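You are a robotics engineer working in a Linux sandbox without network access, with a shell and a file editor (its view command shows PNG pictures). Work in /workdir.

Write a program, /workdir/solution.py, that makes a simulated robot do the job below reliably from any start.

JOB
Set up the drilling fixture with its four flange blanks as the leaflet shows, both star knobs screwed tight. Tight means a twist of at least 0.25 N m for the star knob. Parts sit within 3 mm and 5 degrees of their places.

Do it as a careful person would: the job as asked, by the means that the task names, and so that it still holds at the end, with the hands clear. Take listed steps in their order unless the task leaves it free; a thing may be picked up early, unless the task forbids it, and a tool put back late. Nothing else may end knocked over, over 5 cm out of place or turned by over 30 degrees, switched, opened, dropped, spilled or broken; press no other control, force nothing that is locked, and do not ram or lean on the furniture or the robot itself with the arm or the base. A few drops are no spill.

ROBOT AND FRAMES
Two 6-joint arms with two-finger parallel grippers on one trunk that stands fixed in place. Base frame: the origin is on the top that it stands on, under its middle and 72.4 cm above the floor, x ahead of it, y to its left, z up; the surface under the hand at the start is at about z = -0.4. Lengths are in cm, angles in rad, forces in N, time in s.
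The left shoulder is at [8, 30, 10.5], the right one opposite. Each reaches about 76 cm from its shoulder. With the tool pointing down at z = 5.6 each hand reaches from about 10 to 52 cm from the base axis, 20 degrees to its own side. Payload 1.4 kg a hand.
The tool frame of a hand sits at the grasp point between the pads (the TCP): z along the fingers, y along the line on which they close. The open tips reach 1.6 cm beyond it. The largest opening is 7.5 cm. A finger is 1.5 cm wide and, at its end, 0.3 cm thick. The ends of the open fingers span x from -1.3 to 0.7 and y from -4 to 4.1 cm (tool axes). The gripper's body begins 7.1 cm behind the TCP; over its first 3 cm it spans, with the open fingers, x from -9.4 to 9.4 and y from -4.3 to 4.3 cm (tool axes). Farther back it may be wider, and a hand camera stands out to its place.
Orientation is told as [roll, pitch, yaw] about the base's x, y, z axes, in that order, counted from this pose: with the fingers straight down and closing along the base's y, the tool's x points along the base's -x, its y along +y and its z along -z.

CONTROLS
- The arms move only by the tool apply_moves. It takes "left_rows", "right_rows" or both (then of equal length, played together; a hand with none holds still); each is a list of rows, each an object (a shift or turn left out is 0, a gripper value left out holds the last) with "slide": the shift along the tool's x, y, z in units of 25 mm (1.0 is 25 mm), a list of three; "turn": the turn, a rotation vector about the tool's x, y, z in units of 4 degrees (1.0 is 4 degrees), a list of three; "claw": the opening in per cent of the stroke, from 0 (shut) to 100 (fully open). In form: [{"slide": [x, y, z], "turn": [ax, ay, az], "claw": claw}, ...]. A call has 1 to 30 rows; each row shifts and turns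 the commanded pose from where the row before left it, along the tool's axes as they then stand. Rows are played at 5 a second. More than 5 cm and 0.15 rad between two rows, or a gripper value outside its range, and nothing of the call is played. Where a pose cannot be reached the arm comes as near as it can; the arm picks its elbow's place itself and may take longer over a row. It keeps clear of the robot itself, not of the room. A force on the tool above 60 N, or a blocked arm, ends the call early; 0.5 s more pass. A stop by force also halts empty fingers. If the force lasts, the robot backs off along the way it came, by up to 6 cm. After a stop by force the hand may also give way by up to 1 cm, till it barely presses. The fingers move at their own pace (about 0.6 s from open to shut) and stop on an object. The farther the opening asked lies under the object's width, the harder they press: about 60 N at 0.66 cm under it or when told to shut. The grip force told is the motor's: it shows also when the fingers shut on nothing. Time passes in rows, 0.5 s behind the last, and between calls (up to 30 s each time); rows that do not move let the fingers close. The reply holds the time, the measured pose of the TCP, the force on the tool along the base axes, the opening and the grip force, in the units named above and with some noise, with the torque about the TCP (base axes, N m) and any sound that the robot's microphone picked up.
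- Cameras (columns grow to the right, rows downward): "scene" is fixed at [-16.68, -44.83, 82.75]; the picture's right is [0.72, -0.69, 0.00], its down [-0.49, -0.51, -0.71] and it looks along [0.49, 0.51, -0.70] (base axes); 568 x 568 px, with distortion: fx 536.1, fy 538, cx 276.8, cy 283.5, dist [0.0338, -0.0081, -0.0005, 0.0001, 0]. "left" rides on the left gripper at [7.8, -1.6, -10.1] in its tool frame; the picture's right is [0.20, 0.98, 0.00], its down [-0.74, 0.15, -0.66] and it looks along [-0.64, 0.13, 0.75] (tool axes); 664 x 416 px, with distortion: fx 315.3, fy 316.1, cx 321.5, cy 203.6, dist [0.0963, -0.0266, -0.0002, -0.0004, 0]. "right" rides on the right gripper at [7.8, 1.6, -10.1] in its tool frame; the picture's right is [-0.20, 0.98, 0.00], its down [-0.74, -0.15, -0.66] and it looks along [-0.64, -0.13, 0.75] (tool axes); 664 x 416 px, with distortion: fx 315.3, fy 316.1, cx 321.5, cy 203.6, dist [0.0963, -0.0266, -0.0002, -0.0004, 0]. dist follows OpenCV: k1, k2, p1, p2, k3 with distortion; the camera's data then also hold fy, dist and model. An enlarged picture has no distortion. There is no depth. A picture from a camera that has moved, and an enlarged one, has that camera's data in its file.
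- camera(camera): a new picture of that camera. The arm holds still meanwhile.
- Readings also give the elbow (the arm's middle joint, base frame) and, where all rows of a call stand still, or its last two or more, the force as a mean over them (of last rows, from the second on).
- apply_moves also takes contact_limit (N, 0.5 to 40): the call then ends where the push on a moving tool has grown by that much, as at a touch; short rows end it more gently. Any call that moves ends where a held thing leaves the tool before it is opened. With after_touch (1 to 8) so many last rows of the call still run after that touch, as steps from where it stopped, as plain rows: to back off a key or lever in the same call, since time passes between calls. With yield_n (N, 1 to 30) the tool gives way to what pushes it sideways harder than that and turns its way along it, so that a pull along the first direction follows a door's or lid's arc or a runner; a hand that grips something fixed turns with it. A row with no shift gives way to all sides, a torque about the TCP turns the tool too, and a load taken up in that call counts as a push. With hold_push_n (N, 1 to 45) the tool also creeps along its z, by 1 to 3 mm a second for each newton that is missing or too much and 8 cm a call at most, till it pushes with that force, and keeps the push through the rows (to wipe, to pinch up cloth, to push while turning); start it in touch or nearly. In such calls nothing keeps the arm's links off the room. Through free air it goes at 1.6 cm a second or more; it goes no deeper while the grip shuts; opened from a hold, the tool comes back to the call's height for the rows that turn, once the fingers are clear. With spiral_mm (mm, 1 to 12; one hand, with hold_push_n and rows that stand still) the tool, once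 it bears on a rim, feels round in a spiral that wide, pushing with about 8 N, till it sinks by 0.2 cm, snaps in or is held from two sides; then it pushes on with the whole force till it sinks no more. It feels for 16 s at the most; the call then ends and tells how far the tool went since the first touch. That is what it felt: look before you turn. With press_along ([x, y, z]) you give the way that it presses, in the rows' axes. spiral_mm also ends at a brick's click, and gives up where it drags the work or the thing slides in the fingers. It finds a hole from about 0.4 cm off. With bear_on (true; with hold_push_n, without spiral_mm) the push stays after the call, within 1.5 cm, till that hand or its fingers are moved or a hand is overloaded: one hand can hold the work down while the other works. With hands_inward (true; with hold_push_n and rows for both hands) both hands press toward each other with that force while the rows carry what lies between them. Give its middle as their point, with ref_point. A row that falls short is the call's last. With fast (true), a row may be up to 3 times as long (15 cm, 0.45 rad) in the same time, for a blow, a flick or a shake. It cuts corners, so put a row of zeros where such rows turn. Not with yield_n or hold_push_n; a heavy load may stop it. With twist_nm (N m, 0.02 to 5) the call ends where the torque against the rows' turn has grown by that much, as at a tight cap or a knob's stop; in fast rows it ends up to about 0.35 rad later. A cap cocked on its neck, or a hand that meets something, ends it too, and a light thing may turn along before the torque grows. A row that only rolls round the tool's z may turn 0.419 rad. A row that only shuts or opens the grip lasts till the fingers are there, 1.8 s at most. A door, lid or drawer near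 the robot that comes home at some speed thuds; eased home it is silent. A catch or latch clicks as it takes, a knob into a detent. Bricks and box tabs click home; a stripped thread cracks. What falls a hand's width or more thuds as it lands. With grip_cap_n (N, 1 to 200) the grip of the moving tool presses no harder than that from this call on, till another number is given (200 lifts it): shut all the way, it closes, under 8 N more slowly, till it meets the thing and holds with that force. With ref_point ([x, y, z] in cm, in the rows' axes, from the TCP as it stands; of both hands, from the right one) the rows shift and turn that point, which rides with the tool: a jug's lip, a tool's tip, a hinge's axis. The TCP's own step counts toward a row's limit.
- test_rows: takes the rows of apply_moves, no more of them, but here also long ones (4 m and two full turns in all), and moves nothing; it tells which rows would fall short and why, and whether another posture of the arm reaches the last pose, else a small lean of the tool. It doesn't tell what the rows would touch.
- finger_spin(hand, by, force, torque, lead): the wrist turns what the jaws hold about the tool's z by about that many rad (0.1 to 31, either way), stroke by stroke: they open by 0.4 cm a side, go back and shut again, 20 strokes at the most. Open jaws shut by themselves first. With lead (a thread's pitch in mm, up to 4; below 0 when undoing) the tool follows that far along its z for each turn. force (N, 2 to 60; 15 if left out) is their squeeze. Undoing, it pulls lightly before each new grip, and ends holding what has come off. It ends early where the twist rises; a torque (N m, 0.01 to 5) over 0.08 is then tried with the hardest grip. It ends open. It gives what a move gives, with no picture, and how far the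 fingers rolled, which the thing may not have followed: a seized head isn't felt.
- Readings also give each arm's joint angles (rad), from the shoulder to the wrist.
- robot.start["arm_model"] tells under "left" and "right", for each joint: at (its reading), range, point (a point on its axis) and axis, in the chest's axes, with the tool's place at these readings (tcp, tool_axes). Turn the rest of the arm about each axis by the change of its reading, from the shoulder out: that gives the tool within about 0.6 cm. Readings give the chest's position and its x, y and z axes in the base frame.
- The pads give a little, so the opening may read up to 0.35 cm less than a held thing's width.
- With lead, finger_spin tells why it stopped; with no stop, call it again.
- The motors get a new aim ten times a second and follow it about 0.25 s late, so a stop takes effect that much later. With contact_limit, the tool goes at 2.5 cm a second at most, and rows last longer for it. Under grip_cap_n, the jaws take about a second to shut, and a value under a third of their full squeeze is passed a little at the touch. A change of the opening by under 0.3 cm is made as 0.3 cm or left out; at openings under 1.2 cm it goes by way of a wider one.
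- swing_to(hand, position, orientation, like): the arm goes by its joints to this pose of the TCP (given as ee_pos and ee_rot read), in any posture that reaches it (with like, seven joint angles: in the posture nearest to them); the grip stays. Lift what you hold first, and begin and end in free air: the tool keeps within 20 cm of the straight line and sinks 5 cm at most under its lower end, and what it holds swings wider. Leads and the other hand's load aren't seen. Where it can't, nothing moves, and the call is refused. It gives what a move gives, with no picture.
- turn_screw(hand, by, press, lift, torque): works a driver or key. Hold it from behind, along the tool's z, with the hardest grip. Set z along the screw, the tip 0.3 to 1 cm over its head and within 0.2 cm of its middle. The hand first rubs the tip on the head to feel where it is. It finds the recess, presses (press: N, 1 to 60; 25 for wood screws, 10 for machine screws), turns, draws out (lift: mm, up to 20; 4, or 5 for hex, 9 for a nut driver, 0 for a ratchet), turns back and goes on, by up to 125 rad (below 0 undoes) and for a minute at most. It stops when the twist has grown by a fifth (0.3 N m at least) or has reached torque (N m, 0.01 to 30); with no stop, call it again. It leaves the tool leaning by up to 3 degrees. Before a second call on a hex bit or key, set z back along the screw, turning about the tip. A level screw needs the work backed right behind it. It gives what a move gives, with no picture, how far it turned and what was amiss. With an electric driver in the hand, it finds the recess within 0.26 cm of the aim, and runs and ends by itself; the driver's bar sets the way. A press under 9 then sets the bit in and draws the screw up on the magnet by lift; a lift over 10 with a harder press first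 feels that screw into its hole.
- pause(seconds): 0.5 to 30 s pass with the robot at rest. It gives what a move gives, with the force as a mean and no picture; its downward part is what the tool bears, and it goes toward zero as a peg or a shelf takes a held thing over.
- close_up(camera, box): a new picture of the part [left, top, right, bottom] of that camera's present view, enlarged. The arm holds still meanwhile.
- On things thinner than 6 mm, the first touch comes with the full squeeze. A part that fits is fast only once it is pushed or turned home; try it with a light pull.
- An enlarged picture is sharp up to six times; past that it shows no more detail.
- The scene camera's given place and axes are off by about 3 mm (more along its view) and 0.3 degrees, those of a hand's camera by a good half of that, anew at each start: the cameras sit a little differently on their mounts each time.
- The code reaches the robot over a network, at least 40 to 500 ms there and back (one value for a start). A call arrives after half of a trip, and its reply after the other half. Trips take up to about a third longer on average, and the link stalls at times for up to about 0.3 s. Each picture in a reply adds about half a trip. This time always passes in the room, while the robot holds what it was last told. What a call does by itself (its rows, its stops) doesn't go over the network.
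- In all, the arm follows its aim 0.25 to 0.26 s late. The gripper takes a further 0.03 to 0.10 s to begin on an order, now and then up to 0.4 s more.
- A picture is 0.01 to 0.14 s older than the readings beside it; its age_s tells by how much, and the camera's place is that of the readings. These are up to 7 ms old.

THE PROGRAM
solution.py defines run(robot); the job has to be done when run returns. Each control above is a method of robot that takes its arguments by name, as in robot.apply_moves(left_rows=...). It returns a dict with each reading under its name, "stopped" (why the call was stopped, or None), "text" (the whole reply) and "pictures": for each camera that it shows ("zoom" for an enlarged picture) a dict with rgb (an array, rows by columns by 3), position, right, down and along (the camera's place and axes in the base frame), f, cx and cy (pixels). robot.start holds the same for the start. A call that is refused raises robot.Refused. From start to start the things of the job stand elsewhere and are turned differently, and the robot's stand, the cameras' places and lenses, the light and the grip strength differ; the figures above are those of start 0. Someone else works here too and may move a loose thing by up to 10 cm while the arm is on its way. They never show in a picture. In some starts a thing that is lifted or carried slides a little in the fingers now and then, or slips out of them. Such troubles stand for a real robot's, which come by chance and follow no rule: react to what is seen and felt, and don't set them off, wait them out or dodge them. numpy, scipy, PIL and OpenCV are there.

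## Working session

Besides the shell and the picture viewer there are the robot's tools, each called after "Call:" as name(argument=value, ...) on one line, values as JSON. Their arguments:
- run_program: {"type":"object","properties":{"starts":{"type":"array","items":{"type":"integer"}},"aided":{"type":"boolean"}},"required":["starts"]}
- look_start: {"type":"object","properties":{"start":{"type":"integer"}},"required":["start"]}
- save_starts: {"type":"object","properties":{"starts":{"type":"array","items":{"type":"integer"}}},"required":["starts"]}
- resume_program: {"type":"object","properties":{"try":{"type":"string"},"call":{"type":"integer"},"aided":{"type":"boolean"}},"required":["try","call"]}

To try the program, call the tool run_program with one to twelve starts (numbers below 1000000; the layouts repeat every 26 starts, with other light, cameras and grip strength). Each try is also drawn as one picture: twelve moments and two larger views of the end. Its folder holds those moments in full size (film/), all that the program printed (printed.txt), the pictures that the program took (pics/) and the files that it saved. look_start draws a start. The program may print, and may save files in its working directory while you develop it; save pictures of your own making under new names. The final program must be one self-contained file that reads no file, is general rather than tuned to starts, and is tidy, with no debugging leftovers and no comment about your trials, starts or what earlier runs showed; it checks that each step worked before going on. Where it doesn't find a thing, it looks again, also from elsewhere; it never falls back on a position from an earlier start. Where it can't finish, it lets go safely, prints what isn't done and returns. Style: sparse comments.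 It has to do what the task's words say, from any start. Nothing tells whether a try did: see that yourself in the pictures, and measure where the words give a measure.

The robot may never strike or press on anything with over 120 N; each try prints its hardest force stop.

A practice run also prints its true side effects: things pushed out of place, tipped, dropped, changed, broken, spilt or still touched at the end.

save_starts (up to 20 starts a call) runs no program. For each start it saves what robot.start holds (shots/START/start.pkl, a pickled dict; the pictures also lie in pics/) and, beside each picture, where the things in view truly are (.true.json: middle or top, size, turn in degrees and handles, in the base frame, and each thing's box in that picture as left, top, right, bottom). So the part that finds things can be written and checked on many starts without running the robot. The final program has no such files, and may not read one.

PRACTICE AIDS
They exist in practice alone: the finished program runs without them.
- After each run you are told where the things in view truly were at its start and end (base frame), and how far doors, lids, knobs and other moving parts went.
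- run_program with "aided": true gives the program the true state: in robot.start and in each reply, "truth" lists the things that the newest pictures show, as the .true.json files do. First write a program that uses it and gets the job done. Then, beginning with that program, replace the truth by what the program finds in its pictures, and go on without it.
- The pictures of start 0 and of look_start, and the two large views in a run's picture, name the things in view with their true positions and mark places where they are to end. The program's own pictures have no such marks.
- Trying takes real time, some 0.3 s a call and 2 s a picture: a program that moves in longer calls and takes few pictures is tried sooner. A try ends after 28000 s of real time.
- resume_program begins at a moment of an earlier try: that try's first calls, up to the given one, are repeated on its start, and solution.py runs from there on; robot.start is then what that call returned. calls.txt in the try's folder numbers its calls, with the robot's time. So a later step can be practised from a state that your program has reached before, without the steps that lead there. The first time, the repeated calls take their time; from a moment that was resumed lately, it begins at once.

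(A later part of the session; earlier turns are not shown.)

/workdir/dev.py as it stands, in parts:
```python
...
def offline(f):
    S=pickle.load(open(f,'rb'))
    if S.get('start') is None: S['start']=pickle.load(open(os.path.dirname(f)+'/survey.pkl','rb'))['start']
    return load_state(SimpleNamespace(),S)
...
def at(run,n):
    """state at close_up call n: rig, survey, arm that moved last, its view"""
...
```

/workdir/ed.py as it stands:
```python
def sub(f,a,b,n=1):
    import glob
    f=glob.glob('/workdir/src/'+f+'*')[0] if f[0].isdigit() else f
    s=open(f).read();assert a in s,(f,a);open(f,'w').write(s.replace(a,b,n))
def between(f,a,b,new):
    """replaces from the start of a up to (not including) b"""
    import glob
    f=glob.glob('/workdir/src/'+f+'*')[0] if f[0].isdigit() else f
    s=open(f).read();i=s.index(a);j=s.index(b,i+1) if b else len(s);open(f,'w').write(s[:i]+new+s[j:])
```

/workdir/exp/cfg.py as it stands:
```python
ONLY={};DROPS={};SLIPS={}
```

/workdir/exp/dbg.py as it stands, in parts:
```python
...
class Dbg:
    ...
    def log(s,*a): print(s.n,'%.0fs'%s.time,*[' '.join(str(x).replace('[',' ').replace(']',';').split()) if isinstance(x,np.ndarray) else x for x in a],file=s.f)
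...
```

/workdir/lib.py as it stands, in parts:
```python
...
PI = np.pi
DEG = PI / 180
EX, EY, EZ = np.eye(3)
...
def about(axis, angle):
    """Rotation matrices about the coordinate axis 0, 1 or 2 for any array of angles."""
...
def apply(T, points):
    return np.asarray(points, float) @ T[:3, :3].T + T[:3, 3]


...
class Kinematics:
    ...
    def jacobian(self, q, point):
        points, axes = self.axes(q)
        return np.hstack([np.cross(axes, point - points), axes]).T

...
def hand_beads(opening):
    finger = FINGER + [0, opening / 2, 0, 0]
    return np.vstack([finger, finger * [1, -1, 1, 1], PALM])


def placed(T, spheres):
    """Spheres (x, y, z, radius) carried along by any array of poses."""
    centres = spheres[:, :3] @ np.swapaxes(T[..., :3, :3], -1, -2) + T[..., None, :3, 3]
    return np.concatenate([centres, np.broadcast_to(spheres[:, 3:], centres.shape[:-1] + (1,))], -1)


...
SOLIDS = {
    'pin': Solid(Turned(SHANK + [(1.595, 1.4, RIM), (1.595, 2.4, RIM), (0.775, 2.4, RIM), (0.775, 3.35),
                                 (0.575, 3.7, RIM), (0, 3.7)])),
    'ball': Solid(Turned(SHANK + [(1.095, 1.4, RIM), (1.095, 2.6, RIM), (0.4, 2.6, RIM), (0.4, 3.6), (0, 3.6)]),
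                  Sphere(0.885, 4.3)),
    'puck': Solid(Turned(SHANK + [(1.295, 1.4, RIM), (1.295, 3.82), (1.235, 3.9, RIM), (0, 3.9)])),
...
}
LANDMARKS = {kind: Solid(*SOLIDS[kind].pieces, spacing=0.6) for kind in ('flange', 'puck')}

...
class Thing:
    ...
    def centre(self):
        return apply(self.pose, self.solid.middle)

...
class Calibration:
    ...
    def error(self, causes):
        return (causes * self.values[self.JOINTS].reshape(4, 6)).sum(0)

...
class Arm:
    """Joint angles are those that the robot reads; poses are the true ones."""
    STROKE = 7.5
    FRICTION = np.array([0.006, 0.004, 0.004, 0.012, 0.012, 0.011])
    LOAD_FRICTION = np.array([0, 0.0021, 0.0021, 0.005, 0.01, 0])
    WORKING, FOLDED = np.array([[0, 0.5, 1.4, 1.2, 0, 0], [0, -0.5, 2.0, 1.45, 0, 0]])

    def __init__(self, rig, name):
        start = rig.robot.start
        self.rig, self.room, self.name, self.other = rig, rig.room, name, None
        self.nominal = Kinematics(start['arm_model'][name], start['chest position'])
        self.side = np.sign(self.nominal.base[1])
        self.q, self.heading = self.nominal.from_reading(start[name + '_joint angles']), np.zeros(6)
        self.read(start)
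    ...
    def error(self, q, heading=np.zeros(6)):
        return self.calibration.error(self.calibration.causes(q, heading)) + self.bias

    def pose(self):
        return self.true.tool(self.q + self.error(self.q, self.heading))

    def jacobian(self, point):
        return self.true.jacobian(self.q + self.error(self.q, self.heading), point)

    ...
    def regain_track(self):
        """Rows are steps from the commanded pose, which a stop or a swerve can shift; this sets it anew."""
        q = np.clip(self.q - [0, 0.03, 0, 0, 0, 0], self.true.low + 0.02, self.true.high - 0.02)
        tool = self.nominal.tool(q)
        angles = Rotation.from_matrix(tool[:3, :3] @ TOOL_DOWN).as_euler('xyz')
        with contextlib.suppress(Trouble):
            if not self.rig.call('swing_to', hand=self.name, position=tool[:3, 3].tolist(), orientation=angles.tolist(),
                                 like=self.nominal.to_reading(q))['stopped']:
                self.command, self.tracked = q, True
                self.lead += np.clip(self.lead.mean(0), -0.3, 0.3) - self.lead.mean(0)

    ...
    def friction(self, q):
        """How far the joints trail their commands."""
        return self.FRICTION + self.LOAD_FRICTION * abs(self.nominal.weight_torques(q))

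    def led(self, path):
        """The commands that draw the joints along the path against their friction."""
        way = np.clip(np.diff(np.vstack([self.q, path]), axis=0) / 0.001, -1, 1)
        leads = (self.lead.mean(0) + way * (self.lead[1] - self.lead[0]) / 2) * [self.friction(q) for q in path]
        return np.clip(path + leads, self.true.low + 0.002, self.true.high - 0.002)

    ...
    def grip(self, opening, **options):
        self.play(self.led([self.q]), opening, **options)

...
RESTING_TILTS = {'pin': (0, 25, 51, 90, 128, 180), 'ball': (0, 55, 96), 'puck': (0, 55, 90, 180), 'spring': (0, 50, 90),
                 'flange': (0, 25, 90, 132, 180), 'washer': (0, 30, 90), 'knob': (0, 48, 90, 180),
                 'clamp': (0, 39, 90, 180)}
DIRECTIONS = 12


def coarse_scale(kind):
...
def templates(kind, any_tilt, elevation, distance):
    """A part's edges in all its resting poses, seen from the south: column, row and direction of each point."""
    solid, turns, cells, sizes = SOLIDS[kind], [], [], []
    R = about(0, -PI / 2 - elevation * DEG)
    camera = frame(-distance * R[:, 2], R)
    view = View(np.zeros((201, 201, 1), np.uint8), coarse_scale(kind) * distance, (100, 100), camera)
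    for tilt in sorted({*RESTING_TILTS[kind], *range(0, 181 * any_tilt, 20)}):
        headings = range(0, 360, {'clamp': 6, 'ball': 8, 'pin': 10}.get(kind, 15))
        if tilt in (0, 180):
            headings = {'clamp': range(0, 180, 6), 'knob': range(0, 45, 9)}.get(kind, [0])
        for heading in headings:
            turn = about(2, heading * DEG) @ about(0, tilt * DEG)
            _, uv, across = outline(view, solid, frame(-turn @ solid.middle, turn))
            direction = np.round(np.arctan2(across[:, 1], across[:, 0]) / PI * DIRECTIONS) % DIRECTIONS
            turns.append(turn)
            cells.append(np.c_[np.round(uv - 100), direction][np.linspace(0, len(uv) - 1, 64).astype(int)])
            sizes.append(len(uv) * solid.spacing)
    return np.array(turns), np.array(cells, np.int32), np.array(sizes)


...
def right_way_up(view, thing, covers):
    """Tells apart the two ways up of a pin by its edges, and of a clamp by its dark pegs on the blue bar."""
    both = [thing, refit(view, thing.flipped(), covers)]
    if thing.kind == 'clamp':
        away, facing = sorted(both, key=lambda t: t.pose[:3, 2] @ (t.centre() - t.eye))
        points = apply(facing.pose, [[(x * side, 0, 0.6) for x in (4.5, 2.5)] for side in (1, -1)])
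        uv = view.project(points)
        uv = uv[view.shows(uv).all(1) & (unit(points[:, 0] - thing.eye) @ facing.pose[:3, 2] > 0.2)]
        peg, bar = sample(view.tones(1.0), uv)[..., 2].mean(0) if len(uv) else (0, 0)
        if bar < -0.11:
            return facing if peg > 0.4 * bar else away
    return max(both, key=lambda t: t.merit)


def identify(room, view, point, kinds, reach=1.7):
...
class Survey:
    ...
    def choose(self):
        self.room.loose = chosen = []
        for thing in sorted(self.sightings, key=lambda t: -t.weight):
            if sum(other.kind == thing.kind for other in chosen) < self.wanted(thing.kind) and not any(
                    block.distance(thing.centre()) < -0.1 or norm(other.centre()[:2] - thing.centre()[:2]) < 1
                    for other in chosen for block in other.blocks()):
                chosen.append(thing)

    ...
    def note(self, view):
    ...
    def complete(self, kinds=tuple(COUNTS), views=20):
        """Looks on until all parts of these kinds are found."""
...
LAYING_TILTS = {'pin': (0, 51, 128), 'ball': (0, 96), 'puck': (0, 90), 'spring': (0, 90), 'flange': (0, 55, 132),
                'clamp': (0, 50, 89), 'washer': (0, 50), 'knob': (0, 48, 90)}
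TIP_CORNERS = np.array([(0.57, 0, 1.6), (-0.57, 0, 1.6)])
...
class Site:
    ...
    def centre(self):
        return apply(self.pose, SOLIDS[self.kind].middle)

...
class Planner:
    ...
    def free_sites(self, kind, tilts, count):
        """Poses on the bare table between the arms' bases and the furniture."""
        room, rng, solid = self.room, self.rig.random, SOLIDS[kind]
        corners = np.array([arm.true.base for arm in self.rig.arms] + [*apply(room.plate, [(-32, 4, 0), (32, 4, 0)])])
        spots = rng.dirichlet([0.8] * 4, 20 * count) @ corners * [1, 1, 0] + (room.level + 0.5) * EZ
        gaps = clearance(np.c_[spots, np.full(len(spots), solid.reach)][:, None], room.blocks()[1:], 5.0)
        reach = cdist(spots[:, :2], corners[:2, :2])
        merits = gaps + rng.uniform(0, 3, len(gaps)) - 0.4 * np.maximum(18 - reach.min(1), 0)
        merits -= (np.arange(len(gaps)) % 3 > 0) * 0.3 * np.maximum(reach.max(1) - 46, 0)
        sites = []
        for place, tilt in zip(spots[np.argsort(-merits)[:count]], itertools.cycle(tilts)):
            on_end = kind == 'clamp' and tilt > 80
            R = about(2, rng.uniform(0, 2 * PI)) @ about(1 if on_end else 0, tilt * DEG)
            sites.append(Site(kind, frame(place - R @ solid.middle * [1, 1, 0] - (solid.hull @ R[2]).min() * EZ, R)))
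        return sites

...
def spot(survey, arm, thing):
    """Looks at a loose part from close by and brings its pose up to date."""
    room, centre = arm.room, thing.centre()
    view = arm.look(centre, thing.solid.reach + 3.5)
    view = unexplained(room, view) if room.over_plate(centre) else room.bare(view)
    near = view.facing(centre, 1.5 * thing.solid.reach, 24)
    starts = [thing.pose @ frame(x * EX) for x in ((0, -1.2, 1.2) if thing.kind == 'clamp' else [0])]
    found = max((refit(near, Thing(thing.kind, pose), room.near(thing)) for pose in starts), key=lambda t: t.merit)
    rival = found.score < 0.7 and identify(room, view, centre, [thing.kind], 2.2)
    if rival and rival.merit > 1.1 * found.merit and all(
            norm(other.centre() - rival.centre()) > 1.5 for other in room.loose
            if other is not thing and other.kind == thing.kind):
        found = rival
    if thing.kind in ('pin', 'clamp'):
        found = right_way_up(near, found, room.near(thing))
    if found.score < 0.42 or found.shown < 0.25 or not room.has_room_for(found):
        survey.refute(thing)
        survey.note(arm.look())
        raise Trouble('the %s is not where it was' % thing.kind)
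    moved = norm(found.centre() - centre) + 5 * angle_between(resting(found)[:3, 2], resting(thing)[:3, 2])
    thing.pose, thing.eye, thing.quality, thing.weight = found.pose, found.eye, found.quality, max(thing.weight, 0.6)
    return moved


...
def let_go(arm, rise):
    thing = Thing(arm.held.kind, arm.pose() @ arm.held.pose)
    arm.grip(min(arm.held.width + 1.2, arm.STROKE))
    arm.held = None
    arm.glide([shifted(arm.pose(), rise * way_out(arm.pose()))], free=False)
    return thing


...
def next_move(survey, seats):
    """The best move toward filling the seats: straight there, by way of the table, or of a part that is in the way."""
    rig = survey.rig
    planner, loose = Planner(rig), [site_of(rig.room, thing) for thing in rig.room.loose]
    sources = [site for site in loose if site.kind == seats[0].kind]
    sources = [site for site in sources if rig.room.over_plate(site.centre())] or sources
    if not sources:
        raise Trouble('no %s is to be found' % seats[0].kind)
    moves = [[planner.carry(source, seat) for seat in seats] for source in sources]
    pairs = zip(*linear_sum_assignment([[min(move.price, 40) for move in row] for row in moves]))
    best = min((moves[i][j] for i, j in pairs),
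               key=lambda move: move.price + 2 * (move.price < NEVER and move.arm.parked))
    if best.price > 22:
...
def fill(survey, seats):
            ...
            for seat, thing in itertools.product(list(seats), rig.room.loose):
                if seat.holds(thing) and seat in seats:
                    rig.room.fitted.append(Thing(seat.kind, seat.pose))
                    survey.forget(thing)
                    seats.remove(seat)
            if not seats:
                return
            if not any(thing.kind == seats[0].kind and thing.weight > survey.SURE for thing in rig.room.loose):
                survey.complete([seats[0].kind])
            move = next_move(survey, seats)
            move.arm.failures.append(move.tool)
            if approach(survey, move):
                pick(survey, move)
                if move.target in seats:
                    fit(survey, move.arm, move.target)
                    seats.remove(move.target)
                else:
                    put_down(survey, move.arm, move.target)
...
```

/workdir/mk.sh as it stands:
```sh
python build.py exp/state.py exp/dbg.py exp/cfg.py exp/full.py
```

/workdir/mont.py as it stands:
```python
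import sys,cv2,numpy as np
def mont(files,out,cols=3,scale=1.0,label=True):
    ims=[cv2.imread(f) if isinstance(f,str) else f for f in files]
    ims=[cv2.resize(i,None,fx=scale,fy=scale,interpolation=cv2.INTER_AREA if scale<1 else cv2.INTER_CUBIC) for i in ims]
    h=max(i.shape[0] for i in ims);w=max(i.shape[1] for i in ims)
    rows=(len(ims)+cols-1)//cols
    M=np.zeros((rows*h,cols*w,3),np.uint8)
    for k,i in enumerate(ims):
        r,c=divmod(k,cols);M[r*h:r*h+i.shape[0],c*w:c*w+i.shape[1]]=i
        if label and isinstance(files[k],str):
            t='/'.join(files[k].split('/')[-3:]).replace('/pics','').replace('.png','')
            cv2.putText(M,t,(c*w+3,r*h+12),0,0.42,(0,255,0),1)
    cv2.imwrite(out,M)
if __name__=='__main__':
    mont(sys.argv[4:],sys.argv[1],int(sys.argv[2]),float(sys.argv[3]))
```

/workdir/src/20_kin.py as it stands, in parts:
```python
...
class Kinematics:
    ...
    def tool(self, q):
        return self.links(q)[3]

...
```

View /tmp/a.png

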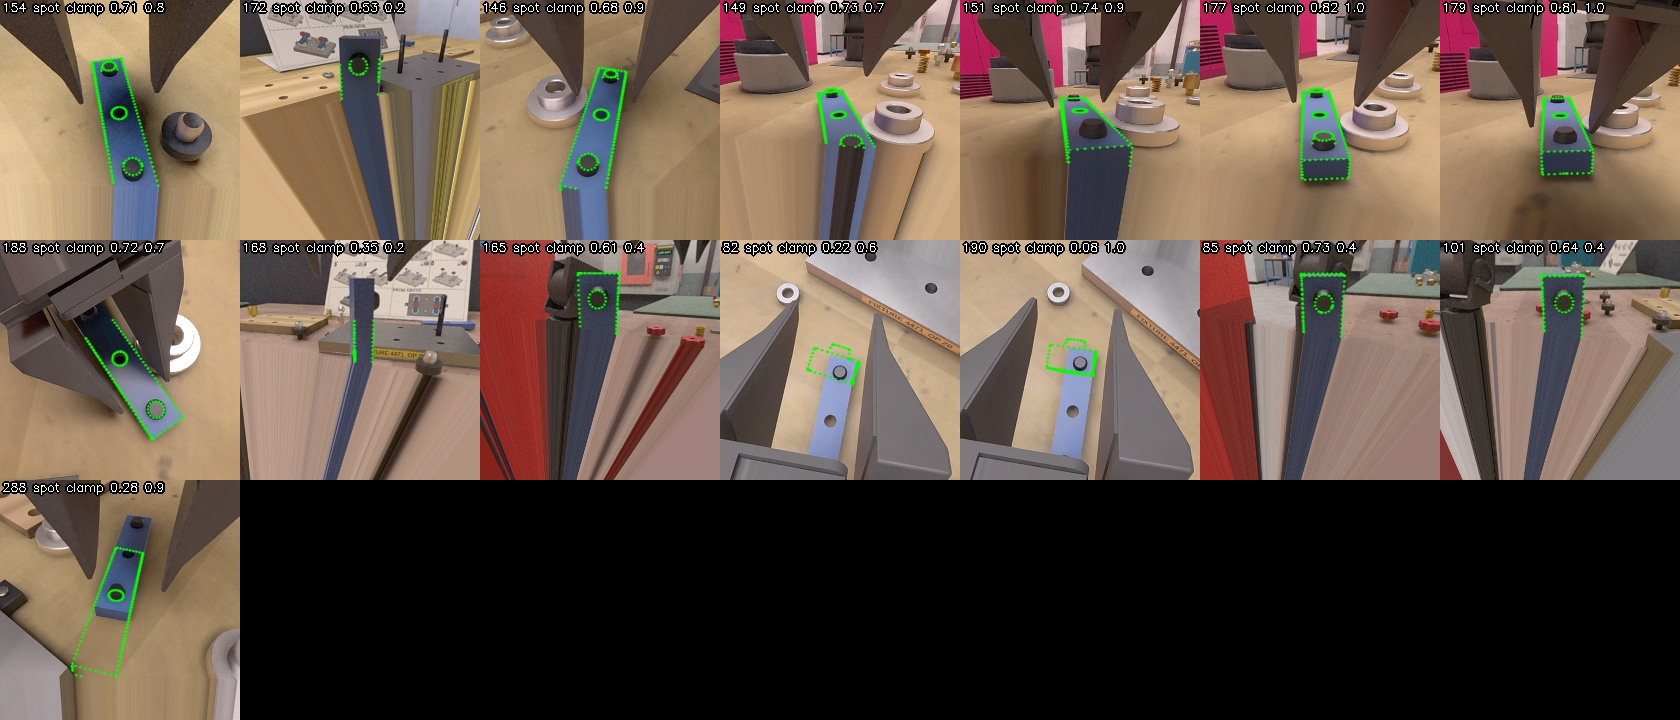

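```bash
cd /workdir && cat > t_a.py <<'E'
from dev import *
k=lambda x:' '.join('%4.0f'%(1000*v) for v in x)
for r,ns in (('033_start2',(77,79,155,157,159,220)),('033_start5',(74,76,77,78,139,141,143,145,186,201,203)),('033_start21',(81,224))):
  M=pickle.load(open(f'runs/{r}/moves.pkl','rb'));rig,s=offline(f'runs/{r}/state.pkl')
  for m in M:
    if m['n'] in ns or m['n']+1 in ns and len(m['cmd'])>2 and m['n'] in (73,138):
        a=rig.arms[m['arm']=='right'];w=m['want'][-1] if m['want'] is not None else m['q1']
        T=a.true.tool(m['q1']+a.error(m['q1']));low=(placed(T,hand_beads(m['open']))@[0,0,1,-1]).min()-rig.room.level
        print(r[4:],m['n'],w.round(2),'|miss',k(m['q1']-w),'|lag',k(m['cmd'][-1]-m['q1']),'|fr',k(a.friction(w)[3:5]),m['F'],'low %.1f'%low,m['open'])
print(a.true.low,a.true.high)
E
python t_a.py; sed -n '77,80p' runs/033_start5/calls.txt | cut -c1-300; cat src/20_kin.py | sed -n 40,82p
```

```text
start2 77 [ 1.36 -0.1   2.16 -0.06 -0.06 -0.08] |miss   -3   20   13   59    9   -9 |lag    5   -0   -1  -79  -13    9 |fr   20   12 [1.3, 0.4, -0.8] low 10.0 2.6
start2 79 [ 1.44 -0.17  2.21 -0.04  0.31  0.13] |miss    2   17   11   49  -10    2 |lag    4  -36    2  -68   26   11 |fr   20   13 [-0.3, 4.1, -1.6] low 10.2 2.6
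start2 155 [ 1.46 -0.2   2.35 -0.28 -0.03 -0.05] |miss   -3   38    3   55    9    6 |lag    3  -12   12  -93  -13   -5 |fr   21   12 [0.2, -0.5, -1.2] low 8.0 2.7
start2 157 [ 1.23  0.61  1.34 -0.07 -0.24 -0.14] |miss   -7   48   23   53   14    5 |lag   -2    3  -47  -32  -26  -13 |fr   20   13 [-2.9, -7.3, -4.2] low 6.0 2.7
start2 159 [ 1.12 -0.01  2.14 -0.14  0.77  0.35] |miss    0   12   13   48  -29    8 |lag   -9  -33    1  -80   43    5 |fr   19   14 [1.5, 4.2, -1.8] low 8.4 2.7
start2 220 [ 1.25 -0.21  2.3  -0.17  0.23  0.07] |miss    1   12   13   61  -17    3 |lag   -1    3    2  -91   12   -5 |fr   20   13 [0.2, 1.0, -2.4] low 9.1 2.6
start5 73 [ 2.07 -0.2   2.4   1.28 -0.99  1.15] |miss   -5    2    3  -14   83    0 |lag    5    8   -6   16  -82    0 |fr   14   18 [1.6, 0.0, -2.9] low 8.9 2.59
start5 76 [ 2.07 -0.01  2.57  0.89 -0.93  1.16] |miss    0    0    0    0    0    0 |lag    6    6   12   -8  -85   13 |fr   14   18 [-0.4, -0.5, -1.0] low 1.9 2.59
start5 77 [ 2.07  0.02  2.59  0.86 -0.97  1.16] |miss    0    0    0    0    0    0 |lag    4    8   12  -21  -39    3 |fr   14   18 [-0.5, 0.3, 1.6] low 1.4 2.59
start5 78 [ 2.07  0.02  2.59  0.86 -0.99  1.15] |miss    0    0    0    0    0    0 |lag    1    2   -1    1   14    1 |fr   14   18 [-0.5, 0.0, -0.4] low 1.5 3.79
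start5 138 [ 1.19 -0.22  2.34 -0.12  0.19  0.06] |miss    8   22   19   76  -11   -5 |lag   -8   -5   -2 -101   22   16 |fr   20   13 [-1.0, 0.1, -0.9] low 8.5 2.59
start5 141 [ 1.62  0.76  1.28  1.26 -0.65  1.26] |miss   -3   30   21  -36   75  -13 |lag    3    1  -23   34  -78   13 |fr   13   17 [0.5, -6.4, -4.5] low 1.4 2.59
start5 143 [1.18 0.13 1.79 0.41 0.45 0.38] |miss    5   28   13   62  -37   13 |lag   -4   -4  -15  -65   35  -13 |fr   18   14 [-0.9, -0.3, -2.4] low 10.8 2.59
start5 145 [ 1.61  0.57  1.6   0.74 -0.65  1.89] |miss   -2   26   19   18   71  -16 |lag    2    4  -21  -20  -73   16 |fr   14   17 [1.1, -1.6, -3.1] low 1.4 2.59
start5 186 [ 2.09 -0.17  2.76  0.57 -1.05  1.52] |miss    0    0    0    0    0    0 |lag   -0   -1   -6    1   11   -0 |fr   12   19 [0.1, -0.3, 1.2] low 1.3 3.79
start5 201 [ 1.23  0.01  2.17 -0.22  0.12  0.02] |miss    2   24   22   74  -13  -17 |lag   -1   -8   -6  -96    9   15 |fr   20   12 [1.0, -0.8, -1.2] low 7.9 2.59
start5 203 [ 1.37 -0.2   2.36 -0.19  0.12  0.02] |miss   -5   27   19   82    5    1 |lag    9  -39   -3 -103    9   13 |fr   20   12 [1.5, 4.0, -3.2] low 7.9 2.59
start21 81 [ 1.22 -0.2   2.36 -0.25  0.07 -0.01] |miss   -6   12   28   78    7  -11 |lag    6    5  -30  -83   -6   10 |fr   20   12 [-1.4, -2.4, -3.7] low 7.6 2.64
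start21 224 [ 1.4  -0.2   2.22  0.07 -0.15 -0.13] |miss    3   19   20   47   -4   -2 |lag    3    6  -45  -76   -9   14 |fr   20   13 [0.0, -4.1, -3.9] low 10.2 2.59
[-2.583 -1.536  0.035 -1.536 -1.536 -2.059] [3.019 2.059 3.054 1.536 1.536 2.059]
77 241.2 s apply_moves
78 243.2 s apply_moves
79 244.3 s apply_moves
80 247.2 s apply_moves
        return upper, fore, wrist, tool

    def tool(self, q):
        return self.links(q)[3]

    def axes(self, q):
        """A point on each joint's axis, and the axis."""
        upper, fore, wrist, tool = self.links(q)
        centre = wrist[:3, 3] - self.WRIST * wrist[:3, 2]
        points = np.array([self.base, upper[:3, 3], fore[:3, 3], wrist[:3, 3], centre, centre])
        return points, np.array([self.tilt[:, 2], upper[:3, 1], upper[:3, 1], upper[:3, 1], wrist[:3, 0], -tool[:3, 2]])

    def jacobian(self, q, point):
        points, axes = self.axes(q)
        return np.hstack([np.cross(axes, point - points), axes]).T

    def weight_torques(self, q):
        upper, fore, wrist, tool = self.links(q)
        points, axes = self.axes(q)
        centres = [apply(upper, (0, 0, 13)), apply(fore, (0, 0, 13)), apply(wrist, (2, 0, -5)),
                   apply(tool, (-4.41, 0, -13)), apply(tool, (-3.9, 0, -7))]
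        arms = np.array(centres)[:, None] - points
        moments = np.tril(arms[..., 0] * axes[:, 1] - arms[..., 1] * axes[:, 0], 1)
        return 0.0981 * np.array([1.3, 1.0, 0.45, 0.35, 0.7]) @ moments

    def solve(self, T):
        """Joint angles for tool poses, and how far they stay from their limits (below 0: out of reach)."""
        R = self.tilt.T @ T[..., :3, :3]
        w = (T[..., :3, 3] - self.base) @ self.tilt - R @ self.TCP
        yaw = np.arctan2(w[..., 1], w[..., 0])
        M = about(2, -yaw) @ R @ TOOL_DOWN
        pitch = np.arctan2(M[..., 0, 2], M[..., 2, 2])
        swing = -np.arcsin(np.clip(M[..., 1, 2], -1, 1))
        roll = np.arctan2(M[..., 1, 0], M[..., 1, 1])
        r = np.hypot(w[..., 0], w[..., 1]) - self.SHOULDER + self.WRIST * np.sin(pitch)
        z = w[..., 2] + self.WRIST * np.cos(pitch)
        cosine = (r * r + z * z - self.UPPER ** 2 - self.FORE ** 2) / (2 * self.UPPER * self.FORE)
        bend = np.arccos(np.clip(cosine, -1, 1))
        upper = np.arctan2(r, z) - np.arctan2(self.FORE * np.sin(bend), self.UPPER + self.FORE * np.cos(bend))
        fore = bend + self.FORE_BEND
        q = np.stack([yaw, upper, fore, pitch + PI - upper - fore, swing, roll], -1)
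        room = np.minimum(q - self.low, self.high - q).min(-1)
        return q, np.minimum(room, bend - 0.2 - np.maximum(cosine - 1, 0))
```

```bash
cd /workdir && cat > t_sag.py <<'E'
from dev import *
rows=[]
for d in sorted(glob.glob('runs/03[0-3]_start*')):
    if not os.path.exists(d+'/moves.pkl') or not os.path.exists(d+'/state.pkl'): continue
    M=pickle.load(open(d+'/moves.pkl','rb'));rig,s=offline(d+'/state.pkl')
    P=[(int(l.split()[0]),l.split()[3]) for l in open(d+'/log.txt') if ' PICK ' in l]
    for m in M:
        if m['want'] is None: continue
        a=rig.arms[m['arm']=='right'];kind=[k for n,k in P if n<=m['n']][-1] if m['held'] else 'none'
        last=np.diff(np.vstack([m['q0'],m['want']]),axis=0)[-1];lag=m['cmd'][-1]-m['q1']
        if abs(lag).max()>.15: continue
        T=a.nominal.tool(m['q1']);Jz=a.nominal.jacobian(m['q1'],apply(T,1.3*EZ))[2]
        for j in range(1,5):
            if abs(last[j])>.002 and abs(m['q1'][j]-m['q0'][j])>.01: rows.append((d,kind,j,np.sign(last[j])*a.friction(m['q1'])[j],Jz[j],lag[j]))
pickle.dump(rows,open('/tmp/sag.pkl','wb'))
for kind in ['none',*SOLIDS]:
    out=[]
    for j in range(1,5):
        R=np.array([r[3:] for r in rows if r[1]==kind and r[2]==j]);x=np.linalg.lstsq(R[:,:2],R[:,2],rcond=None)[0]
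        out.append('j%d n%4d fr %.2f sag %.2f rms %.1f'%(j,len(R),x[0],1000*x[1],1000*np.std(R[:,2]-R[:,:2]@x)))
    print('%6s'%kind,' | '.join(out))
for kind in ('clamp','flange'):
  o=[]
  for d in sorted({r[0] for r in rows}):
    R=np.array([r[3:] for r in rows if r[1]==kind and r[2] in(3,4) and r[0]==d])
    if len(R)>8: o.append(1000*np.linalg.lstsq(R[:,:2],R[:,2],rcond=None)[0][1])
  print(kind,np.sort(o).round(1))
E
python t_sag.py
```

```text
  none j1 n4373 fr 1.04 sag 0.09 rms 6.3 | j2 n4434 fr 1.13 sag 0.15 rms 8.7 | j3 n4181 fr 0.96 sag -0.10 rms 7.3 | j4 n2509 fr 1.10 sag 0.25 rms 3.9
   pin j1 n 225 fr 1.08 sag 0.23 rms 4.4 | j2 n 196 fr 1.11 sag 0.25 rms 5.7 | j3 n 252 fr 0.98 sag 1.01 rms 4.5 | j4 n  67 fr 1.05 sag 1.26 rms 3.5
  ball j1 n  78 fr 1.09 sag 0.19 rms 4.3 | j2 n  74 fr 1.13 sag 0.22 rms 4.5 | j3 n  89 fr 1.00 sag 0.56 rms 4.5 | j4 n  28 fr 1.15 sag 0.87 rms 3.9
  puck j1 n  56 fr 0.95 sag 0.19 rms 5.9 | j2 n  47 fr 1.12 sag 0.28 rms 7.9 | j3 n  61 fr 0.91 sag 1.19 rms 6.8 | j4 n  20 fr 0.95 sag 1.69 rms 2.7
spring j1 n 122 fr 0.99 sag 0.12 rms 4.4 | j2 n 125 fr 1.18 sag 0.20 rms 6.5 | j3 n 135 fr 0.98 sag 0.25 rms 4.6 | j4 n  59 fr 1.06 sag 0.48 rms 3.4
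flange j1 n 153 fr 1.07 sag 0.21 rms 4.6 | j2 n 178 fr 1.23 sag 0.31 rms 5.3 | j3 n 200 fr 0.99 sag 0.70 rms 4.8 | j4 n  37 fr 1.06 sag 1.02 rms 2.9
washer j1 n  97 fr 1.01 sag 0.13 rms 7.0 | j2 n  97 fr 1.04 sag 0.14 rms 5.8 | j3 n 143 fr 1.01 sag 0.25 rms 3.9 | j4 n  49 fr 1.08 sag 0.83 rms 5.0
  knob j1 n 110 fr 1.04 sag 0.22 rms 7.3 | j2 n 106 fr 1.28 sag 0.26 rms 9.0 | j3 n 133 fr 1.01 sag 0.71 rms 8.5 | j4 n  48 fr 1.19 sag 0.70 rms 4.8
 clamp j1 n 213 fr 1.14 sag 0.44 rms 6.9 | j2 n 167 fr 1.30 sag 0.50 rms 7.5 | j3 n 186 fr 1.12 sag 2.77 rms 9.6 | j4 n 114 fr 0.99 sag 3.70 rms 7.7
clamp [1.4 1.7 2.5 2.8 3.  3.3 3.6 3.6 3.8 4.1]
flange [-1.7 -1.1 -1.   0.6  0.8  0.8  1.   1.1  1.1  1.2  1.3]
```

```bash
cd /workdir; cat src/87_knob.py; sed -n 40,94p src/50_room.py
```

```text
# ---------------------------------------------------------------- the star knobs

PITCH, LOBE = 0.15, PI / 4
THREAD_START, KNOB_DOWN = 6.15, 5.3
SNUG, TIGHT = 0.3, 0.48


def best_stroke(arm, knob):
    """The hold and the stroke, of one to four lobes, that suit the arm best for turning the knob."""
    poses, _, prices = holds('knob')
    some, starts = np.flatnonzero(poses[:, 2, 2] < -0.6), spun(knob.pose, 24)
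    tools = (starts[None] @ inverse(poses[some])[:, None]).reshape(-1, 4, 4)
    each = price_approach(arm, tools, np.full(len(tools), Turner.OPEN), Turner.RISE, arm.room.blocks(without=[knob]))
    worst = np.maximum.accumulate([np.roll(each.reshape(-1, 24), k, axis=1) for k in range(13)])[3::3, :, ::3]
    total = worst + prices[some, None] / 2 + 16 / np.arange(1, 5)[:, None, None]
    lobes, hold, start = np.unravel_index(total.argmin(), total.shape)
    return SimpleNamespace(price=total.min(), arm=arm, hold=poses[some[hold]], start=starts[3 * start],
                           angle=(lobes + 1) * LOBE)


class Turner:
    """Screws down a knob that sits on its stud, stroke by stroke."""
    OPEN, RISE = 5.4, 2.5

    def __init__(self, rig, knob):
        self.rig, self.knob, self.arm, self.stroke, self.snug = rig, knob, None, None, SNUG

    def gap(self):
        return self.knob.pose[2, 3] - self.rig.room.plate[2, 3] - KNOB_DOWN

    def reach(self):
        """Looks how high the knob is and how its lobes stand, and puts the open fingers round it."""
        for _ in range(3):
            arms = [self.arm] if self.arm else self.rig.arms
            self.stroke = cheapest(*(best_stroke(arm, self.knob) for arm in arms))
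            if self.stroke.price >= NEVER:
                raise Trouble('no hand can turn the knob')
            arm = self.arm = self.stroke.arm
            self.rig.use(arm)
            arm.travel(arm.joints_for(shifted(self.tools(0.0), self.RISE * EZ)), self.OPEN + 1)
            found = inspect(arm, self.knob)
            seen = inverse(self.stroke.start) @ found.pose
            if found.score < 0.35 or norm(seen[:2, 3]) > 0.4:
                raise Trouble('the knob does not show on its stud')
            turn = wrap(np.arctan2(seen[1, 0], seen[0, 0]), LOBE)
            self.knob.pose = self.stroke.start = self.stroke.start @ frame(seen[2, 3] * EZ, about(2, turn))
            if abs(turn) < 0.1:
                break
        arm.settle(self.tools(0.0), 0.15)

    def knob_poses(self, angles):
        return self.stroke.start @ frame(-np.multiply.outer(angles, EZ) * PITCH / (2 * PI), about(2, -angles))

    def tools(self, angles):
        return self.knob_poses(angles) @ inverse(self.stroke.hold)

    def swing(self, first, last, press=0.0, **options):
        tools = shifted(self.tools(np.linspace(first, last, int(abs(last - first) / 0.125) + 2)[1:]), -press * EZ)
        stopped = self.arm.play(self.arm.led([self.arm.joints_for(tool) for tool in tools]), still=2, **options)
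        if stopped and 'torque' not in stopped:
            raise Trouble('the hand was held up at the knob (%s)' % stopped)
        return stopped

    def run_down(self, press):
        """Gives the knob some turns; returns whether it has begun to bear."""
        for _ in range(int(np.clip(self.gap() + 0.2, 0.25, 0.5) / PITCH * 2 * PI / self.stroke.angle) + 1):
            self.arm.grip(0, grip_cap_n=GRIP_FORCE)
            if self.swing(0, self.stroke.angle, press, twist_nm=self.snug):
                return True
            self.arm.grip(self.OPEN)
            self.knob.pose = self.stroke.start = shifted(self.stroke.start, -self.stroke.angle * PITCH / (2 * PI) * EZ)
            sunk = self.tools(self.stroke.angle)[2, 3] - self.arm.pose()[2, 3]
            self.swing(self.stroke.angle, 0, -np.clip(sunk, 0, 0.4))
        return False

    def twist(self):
        """The torque on the hand about the stud, the joints' friction included."""
        return (self.arm.torque + np.cross(self.arm.pose()[:3, 3] - self.knob.pose[:3, 3], self.arm.force) / 100)[2]

    def pull_tight(self):
        """Turns on in small steps; returns the twist that the knob bears beyond what the empty hand feels."""
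        angles = np.linspace(0, LOBE, 16)
        idle = []
        for first, last in zip(angles[:3], angles[1:]):
            self.swing(first, last)
            idle.append(self.twist())
        self.swing(angles[3], 0)
        self.arm.grip(0, grip_cap_n=200)
        felt = [0]
        for first, last in zip(angles, angles[1:]):
            self.swing(first, last)
            felt.append(self.twist() - np.median(idle))
            if min(felt[-2:]) > TIGHT or felt[-1] > 1.5 * TIGHT:
                return felt[-1]
        return min(felt[-2:])

    def withdraw(self):
        if self.arm:
            self.arm.grip(self.OPEN)
            self.arm.rise_to(self.tools(0.0)[2, 3] + self.RISE)

    def tighten(self):
        bears, press, last_gap = False, 0.2, np.inf
        for _ in range(25):
            try:
                self.reach()
                if bears and self.gap() < 0.35:
                    twist = self.pull_tight()
                    if twist > TIGHT:
                        return twist
                    bears, self.snug = twist > SNUG / 2, min(self.snug + 0.04, TIGHT)
                else:
                    press = 0.2 if self.gap() < max(last_gap - 0.15, 0.55) else min(press + 0.3, 1.1)
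                    last_gap = self.gap()
                    bears = self.run_down(press)
            except Trouble as trouble:
                print('Trying again:', trouble)
                if self.arm:
                    self.arm.failures.append(self.arm.pose())
            finally:
                with contextlib.suppress(Trouble):
                    self.withdraw()
        raise Trouble('a knob does not come tight')

    def things(self):
        return self.furniture + self.loose + self.fitted

    def near(self, thing):
        """The fixed things that may hide some of this one."""
        return [other for other in self.furniture + self.fitted if other.kind != 'leaflet' and other is not thing and
                norm(other.centre() - thing.centre()) < other.solid.reach + 9]

    def is_open(self, points):
        """Which points lie where a part may be: within reach, off the robot and not behind the leaflet."""
        reach = np.hypot(points[:, 0] - 6, abs(points[:, 1]) - 30)
        good = (reach < 74) & (reach > 4.5) & (norm(points[:, :2], axis=1) > 5.5)
        good &= (abs(apply(inverse(self.plate), points)[:, :2]) < [64, 46]).all(1)
        for thing in self.furniture:
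            if thing.kind == 'leaflet':
                local = apply(inverse(thing.pose), points)
                good &= (local[:, 2] > -0.5) | (abs(local[:, 0]) > 21 - local[:, 2] / 2)
        return good

    def over_plate(self, point):
        return (abs(apply(inverse(self.plate), point)[:2]) < np.divide(PLATE_SIZE, 2)).all()

    def gap_to_fitted(self, points):
        return min((block.distance(points).min() for thing in self.fitted for block in thing.blocks()), default=9)

    def has_room_for(self, thing):
        """Whether a sighted thing neither is a fitted part nor reaches into one."""
        sight, hull = unit(thing.centre() - thing.eye), apply(thing.pose, thing.solid.hull)
        return (self.gap_to_fitted(thing.centre()) > -0.4 and self.gap_to_fitted(hull) > -0.9 and
                all(norm(np.cross(t.centre() - thing.eye, sight)) > 0.7 for t in self.fitted if t.kind == thing.kind))

    def bare(self, view):
        """A copy of the view without the leaflet, the lugs and what stands on the plate."""
        view = View(view.rgb, view.f, view.centre, view.pose, view.free.copy())
        for thing in self.furniture + self.fitted:
            if thing.kind not in ('plate', 'board'):
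                view.hide(apply(thing.pose, thing.solid.hull + 0.15 * np.sign(thing.solid.hull - thing.solid.middle)))
        for side in (-1, 1):
            view.hide(apply(self.plate, LUG * [side, 1, 1]))
        return view

    def pole(self):
        return POLE + [*self.origin, 0]

    def walls(self):
        """The wall behind the table, which runs about as the plate and the leaflet do."""
        feet = [thing.pose @ frame(R=about(0, -LEAFLET_SLOPE)) for thing in self.furniture if thing.kind == 'leaflet']
        wall = slab(300, 40, -99, 99, (0, 42.5))
        return [wall.moved(blend(self.plate @ frame(22.5 * EY), foot, 0.5)) for foot in feet]

    def blocks(self, without=()):
        table = slab(400, 400, self.level - 50, self.level + self.unknown_height)
        return ([table] + [block.moved(frame(self.origin)) for block in STAND] + self.walls() +
                [block for thing in self.things() if thing not in without for block in thing.blocks()])
```

```bash
cd /workdir && python - <<'E'
from ed import *
sub('35',"LANDMARKS =","WEIGHTS = {'pin': 0.9, 'ball': 0.55, 'puck': 1.2, 'spring': 0.15, 'flange': 0.7, 'washer': 0.25, 'knob': 0.45,\n           'clamp': 2.9}\nLANDMARKS =")
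sub('60',"    WORKING, FOLDED","    STIFFNESS = np.array([8000, 8000, 8000, 1000, 1000, 1000])\n    WORKING, FOLDED")
sub('60','''    def led(self, path):
        """The commands that draw the joints along the path against their friction."""''','''    def sag(self, q):
        """How far the joints give under the held part."""
        if not self.held:
            return np.zeros(6)
        levers = self.nominal.jacobian(q, apply(self.nominal.tool(q), self.held.centre()))[2]
        return WEIGHTS[self.held.kind] * levers / self.STIFFNESS

    def led(self, path):
        """The commands that draw the joints along the path against their friction and load."""''')
sub('60',"        return np.clip(path + leads, self.true.low + 0.002","        return np.clip(path + leads + [self.sag(q) for q in path], self.true.low + 0.002")
sub('60',"q = np.clip(self.q - [0, 0.03, 0, 0, 0, 0], self.true.low","q = np.clip(self.q + self.sag(self.q) - [0, 0.03, 0, 0, 0, 0], self.true.low")
sub('85',"""    thing = Thing(arm.held.kind, arm.pose() @ arm.held.pose)
    arm.grip(min(arm.held.width + 1.2, arm.STROKE))
    arm.held = None
""","""    held, arm.held = arm.held, None
    thing = Thing(held.kind, arm.pose() @ held.pose)
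    arm.grip(min(held.width + 1.2, arm.STROKE))
""")
sub('85',"if found.score < 0.42 or found.shown < 0.25 or not","if found.score < 0.42 or found.shown < min(0.25, 0.7 / thing.solid.reach) or not")
sub('70',"""        if bar < -0.11:
            return facing if peg > 0.4 * bar else away
""","""        if bar < -0.11:
            return facing if peg > 0.4 * bar else away
        if abs(thing.pose[2, 1]) < 0.8:
            return thing
""")
sub('70',"""DIRECTIONS = 12

""","""ON_END, DIRECTIONS = 89, 12


def tilted(kind, tilt):
    return about(1 if (kind, tilt) == ('clamp', ON_END) else 0, tilt * DEG)

""")
sub('70',"sorted({*RESTING_TILTS[kind], *range(0, 181 * any_tilt, 20)}):","[*RESTING_TILTS[kind], *(20, 40, 65, ON_END, 115, 140, 160) * any_tilt]:")
sub('70',"about(2, heading * DEG) @ about(0, tilt * DEG)","about(2, heading * DEG) @ tilted(kind, tilt)")
sub('80',"'clamp': (0, 50, 89)","'clamp': (0, 50, ON_END)")
sub('80',"""            on_end = kind == 'clamp' and tilt > 80
            R = about(2, rng.uniform(0, 2 * PI)) @ about(1 if on_end else 0, tilt * DEG)
""","""            R = about(2, rng.uniform(0, 2 * PI)) @ tilted(kind, tilt)
""")
E
./mk.sh; python lint.py
cat > t_a.py <<'E'
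from dev import *
r='033_start66'
ns=[int(l.split()[0]) for l in open(f'runs/{r}/log.txt') if ' note ' in l and float(l.split(';')[0].split()[-1])<60 and 171<int(l.split()[0])<240]
for n in ns:
    rig,s,a,v=at(r,n);s.sightings=[t for t in s.sightings if t.kind!='clamp'];s.choose();a.held=None
    rig.room.long_lost=s.last_taken='clamp';t0=time.time();s.note(v)
    print(n,[(t.centre().round(1),t.pose[2,:3].round(1),round(float(t.quality),2)) for t in s.sightings if t.kind=='clamp'],'%.0fs'%(time.time()-t0))
E
python t_a.py | sed 's/array//g'; grep -A3 '^154.*PICK' runs/033_start66/log.txt | head -2; python -c "
from dev import *
rig,s=offline('runs/033_start66/survey.pkl');print(apply(rig.room.plate,(-28.4,-14.7,4.3)))"
```

```text
once ['run']
attr never read set()
edges unused {'eye'}
172 [] 9s
182 [(([16.3,  1.1,  5.8]), ([-1., -0., -0.]), 0.44)] 9s
184 [(([16.3,  0.8,  6.1]), ([-1.,  0., -0.]), 0.15)] 3s
186 [(([16.7,  0.6,  5.8]), ([-1., -0.,  0.]), 0.46)] 9s
188 [] 2s
190 [] 5s
193 [] 6s
195 [] 3s
197 [] 3s
199 [] 3s
213 [] 1s
217 [] 4s
221 [] 1s
225 [] 3s
229 [] 2s
231 [] 3s
233 [] 2s
235 [] 3s
237 [] 3s
154 417s PICK clamp left 20.1 14.2 1. ; lean 150 w 2.6 price 19.5 -> -28.4 -14.7 4.3;
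156 425s   travel right lag -9. -21. -6. 16. 5. 18.;
[16.693  0.604  6.444]
```

```bash
cd /workdir && python - <<'E'
from ed import *
sub('90',"""    rig = survey.rig
    for _ in range(4 * len(seats) + 24):
""","""    rig, vain_searches = survey.rig, 0
    for _ in range(4 * len(seats) + 24):
""")
sub('90',"""                survey.complete([seats[0].kind])
            move = next_move""","""                vain_searches += not survey.complete([seats[0].kind])
            if vain_searches > 8:
                break
            move = next_move""")
E
./mk.sh; python lint.py
```

```text
once ['run']
attr never read set()
edges unused {'eye'}
```

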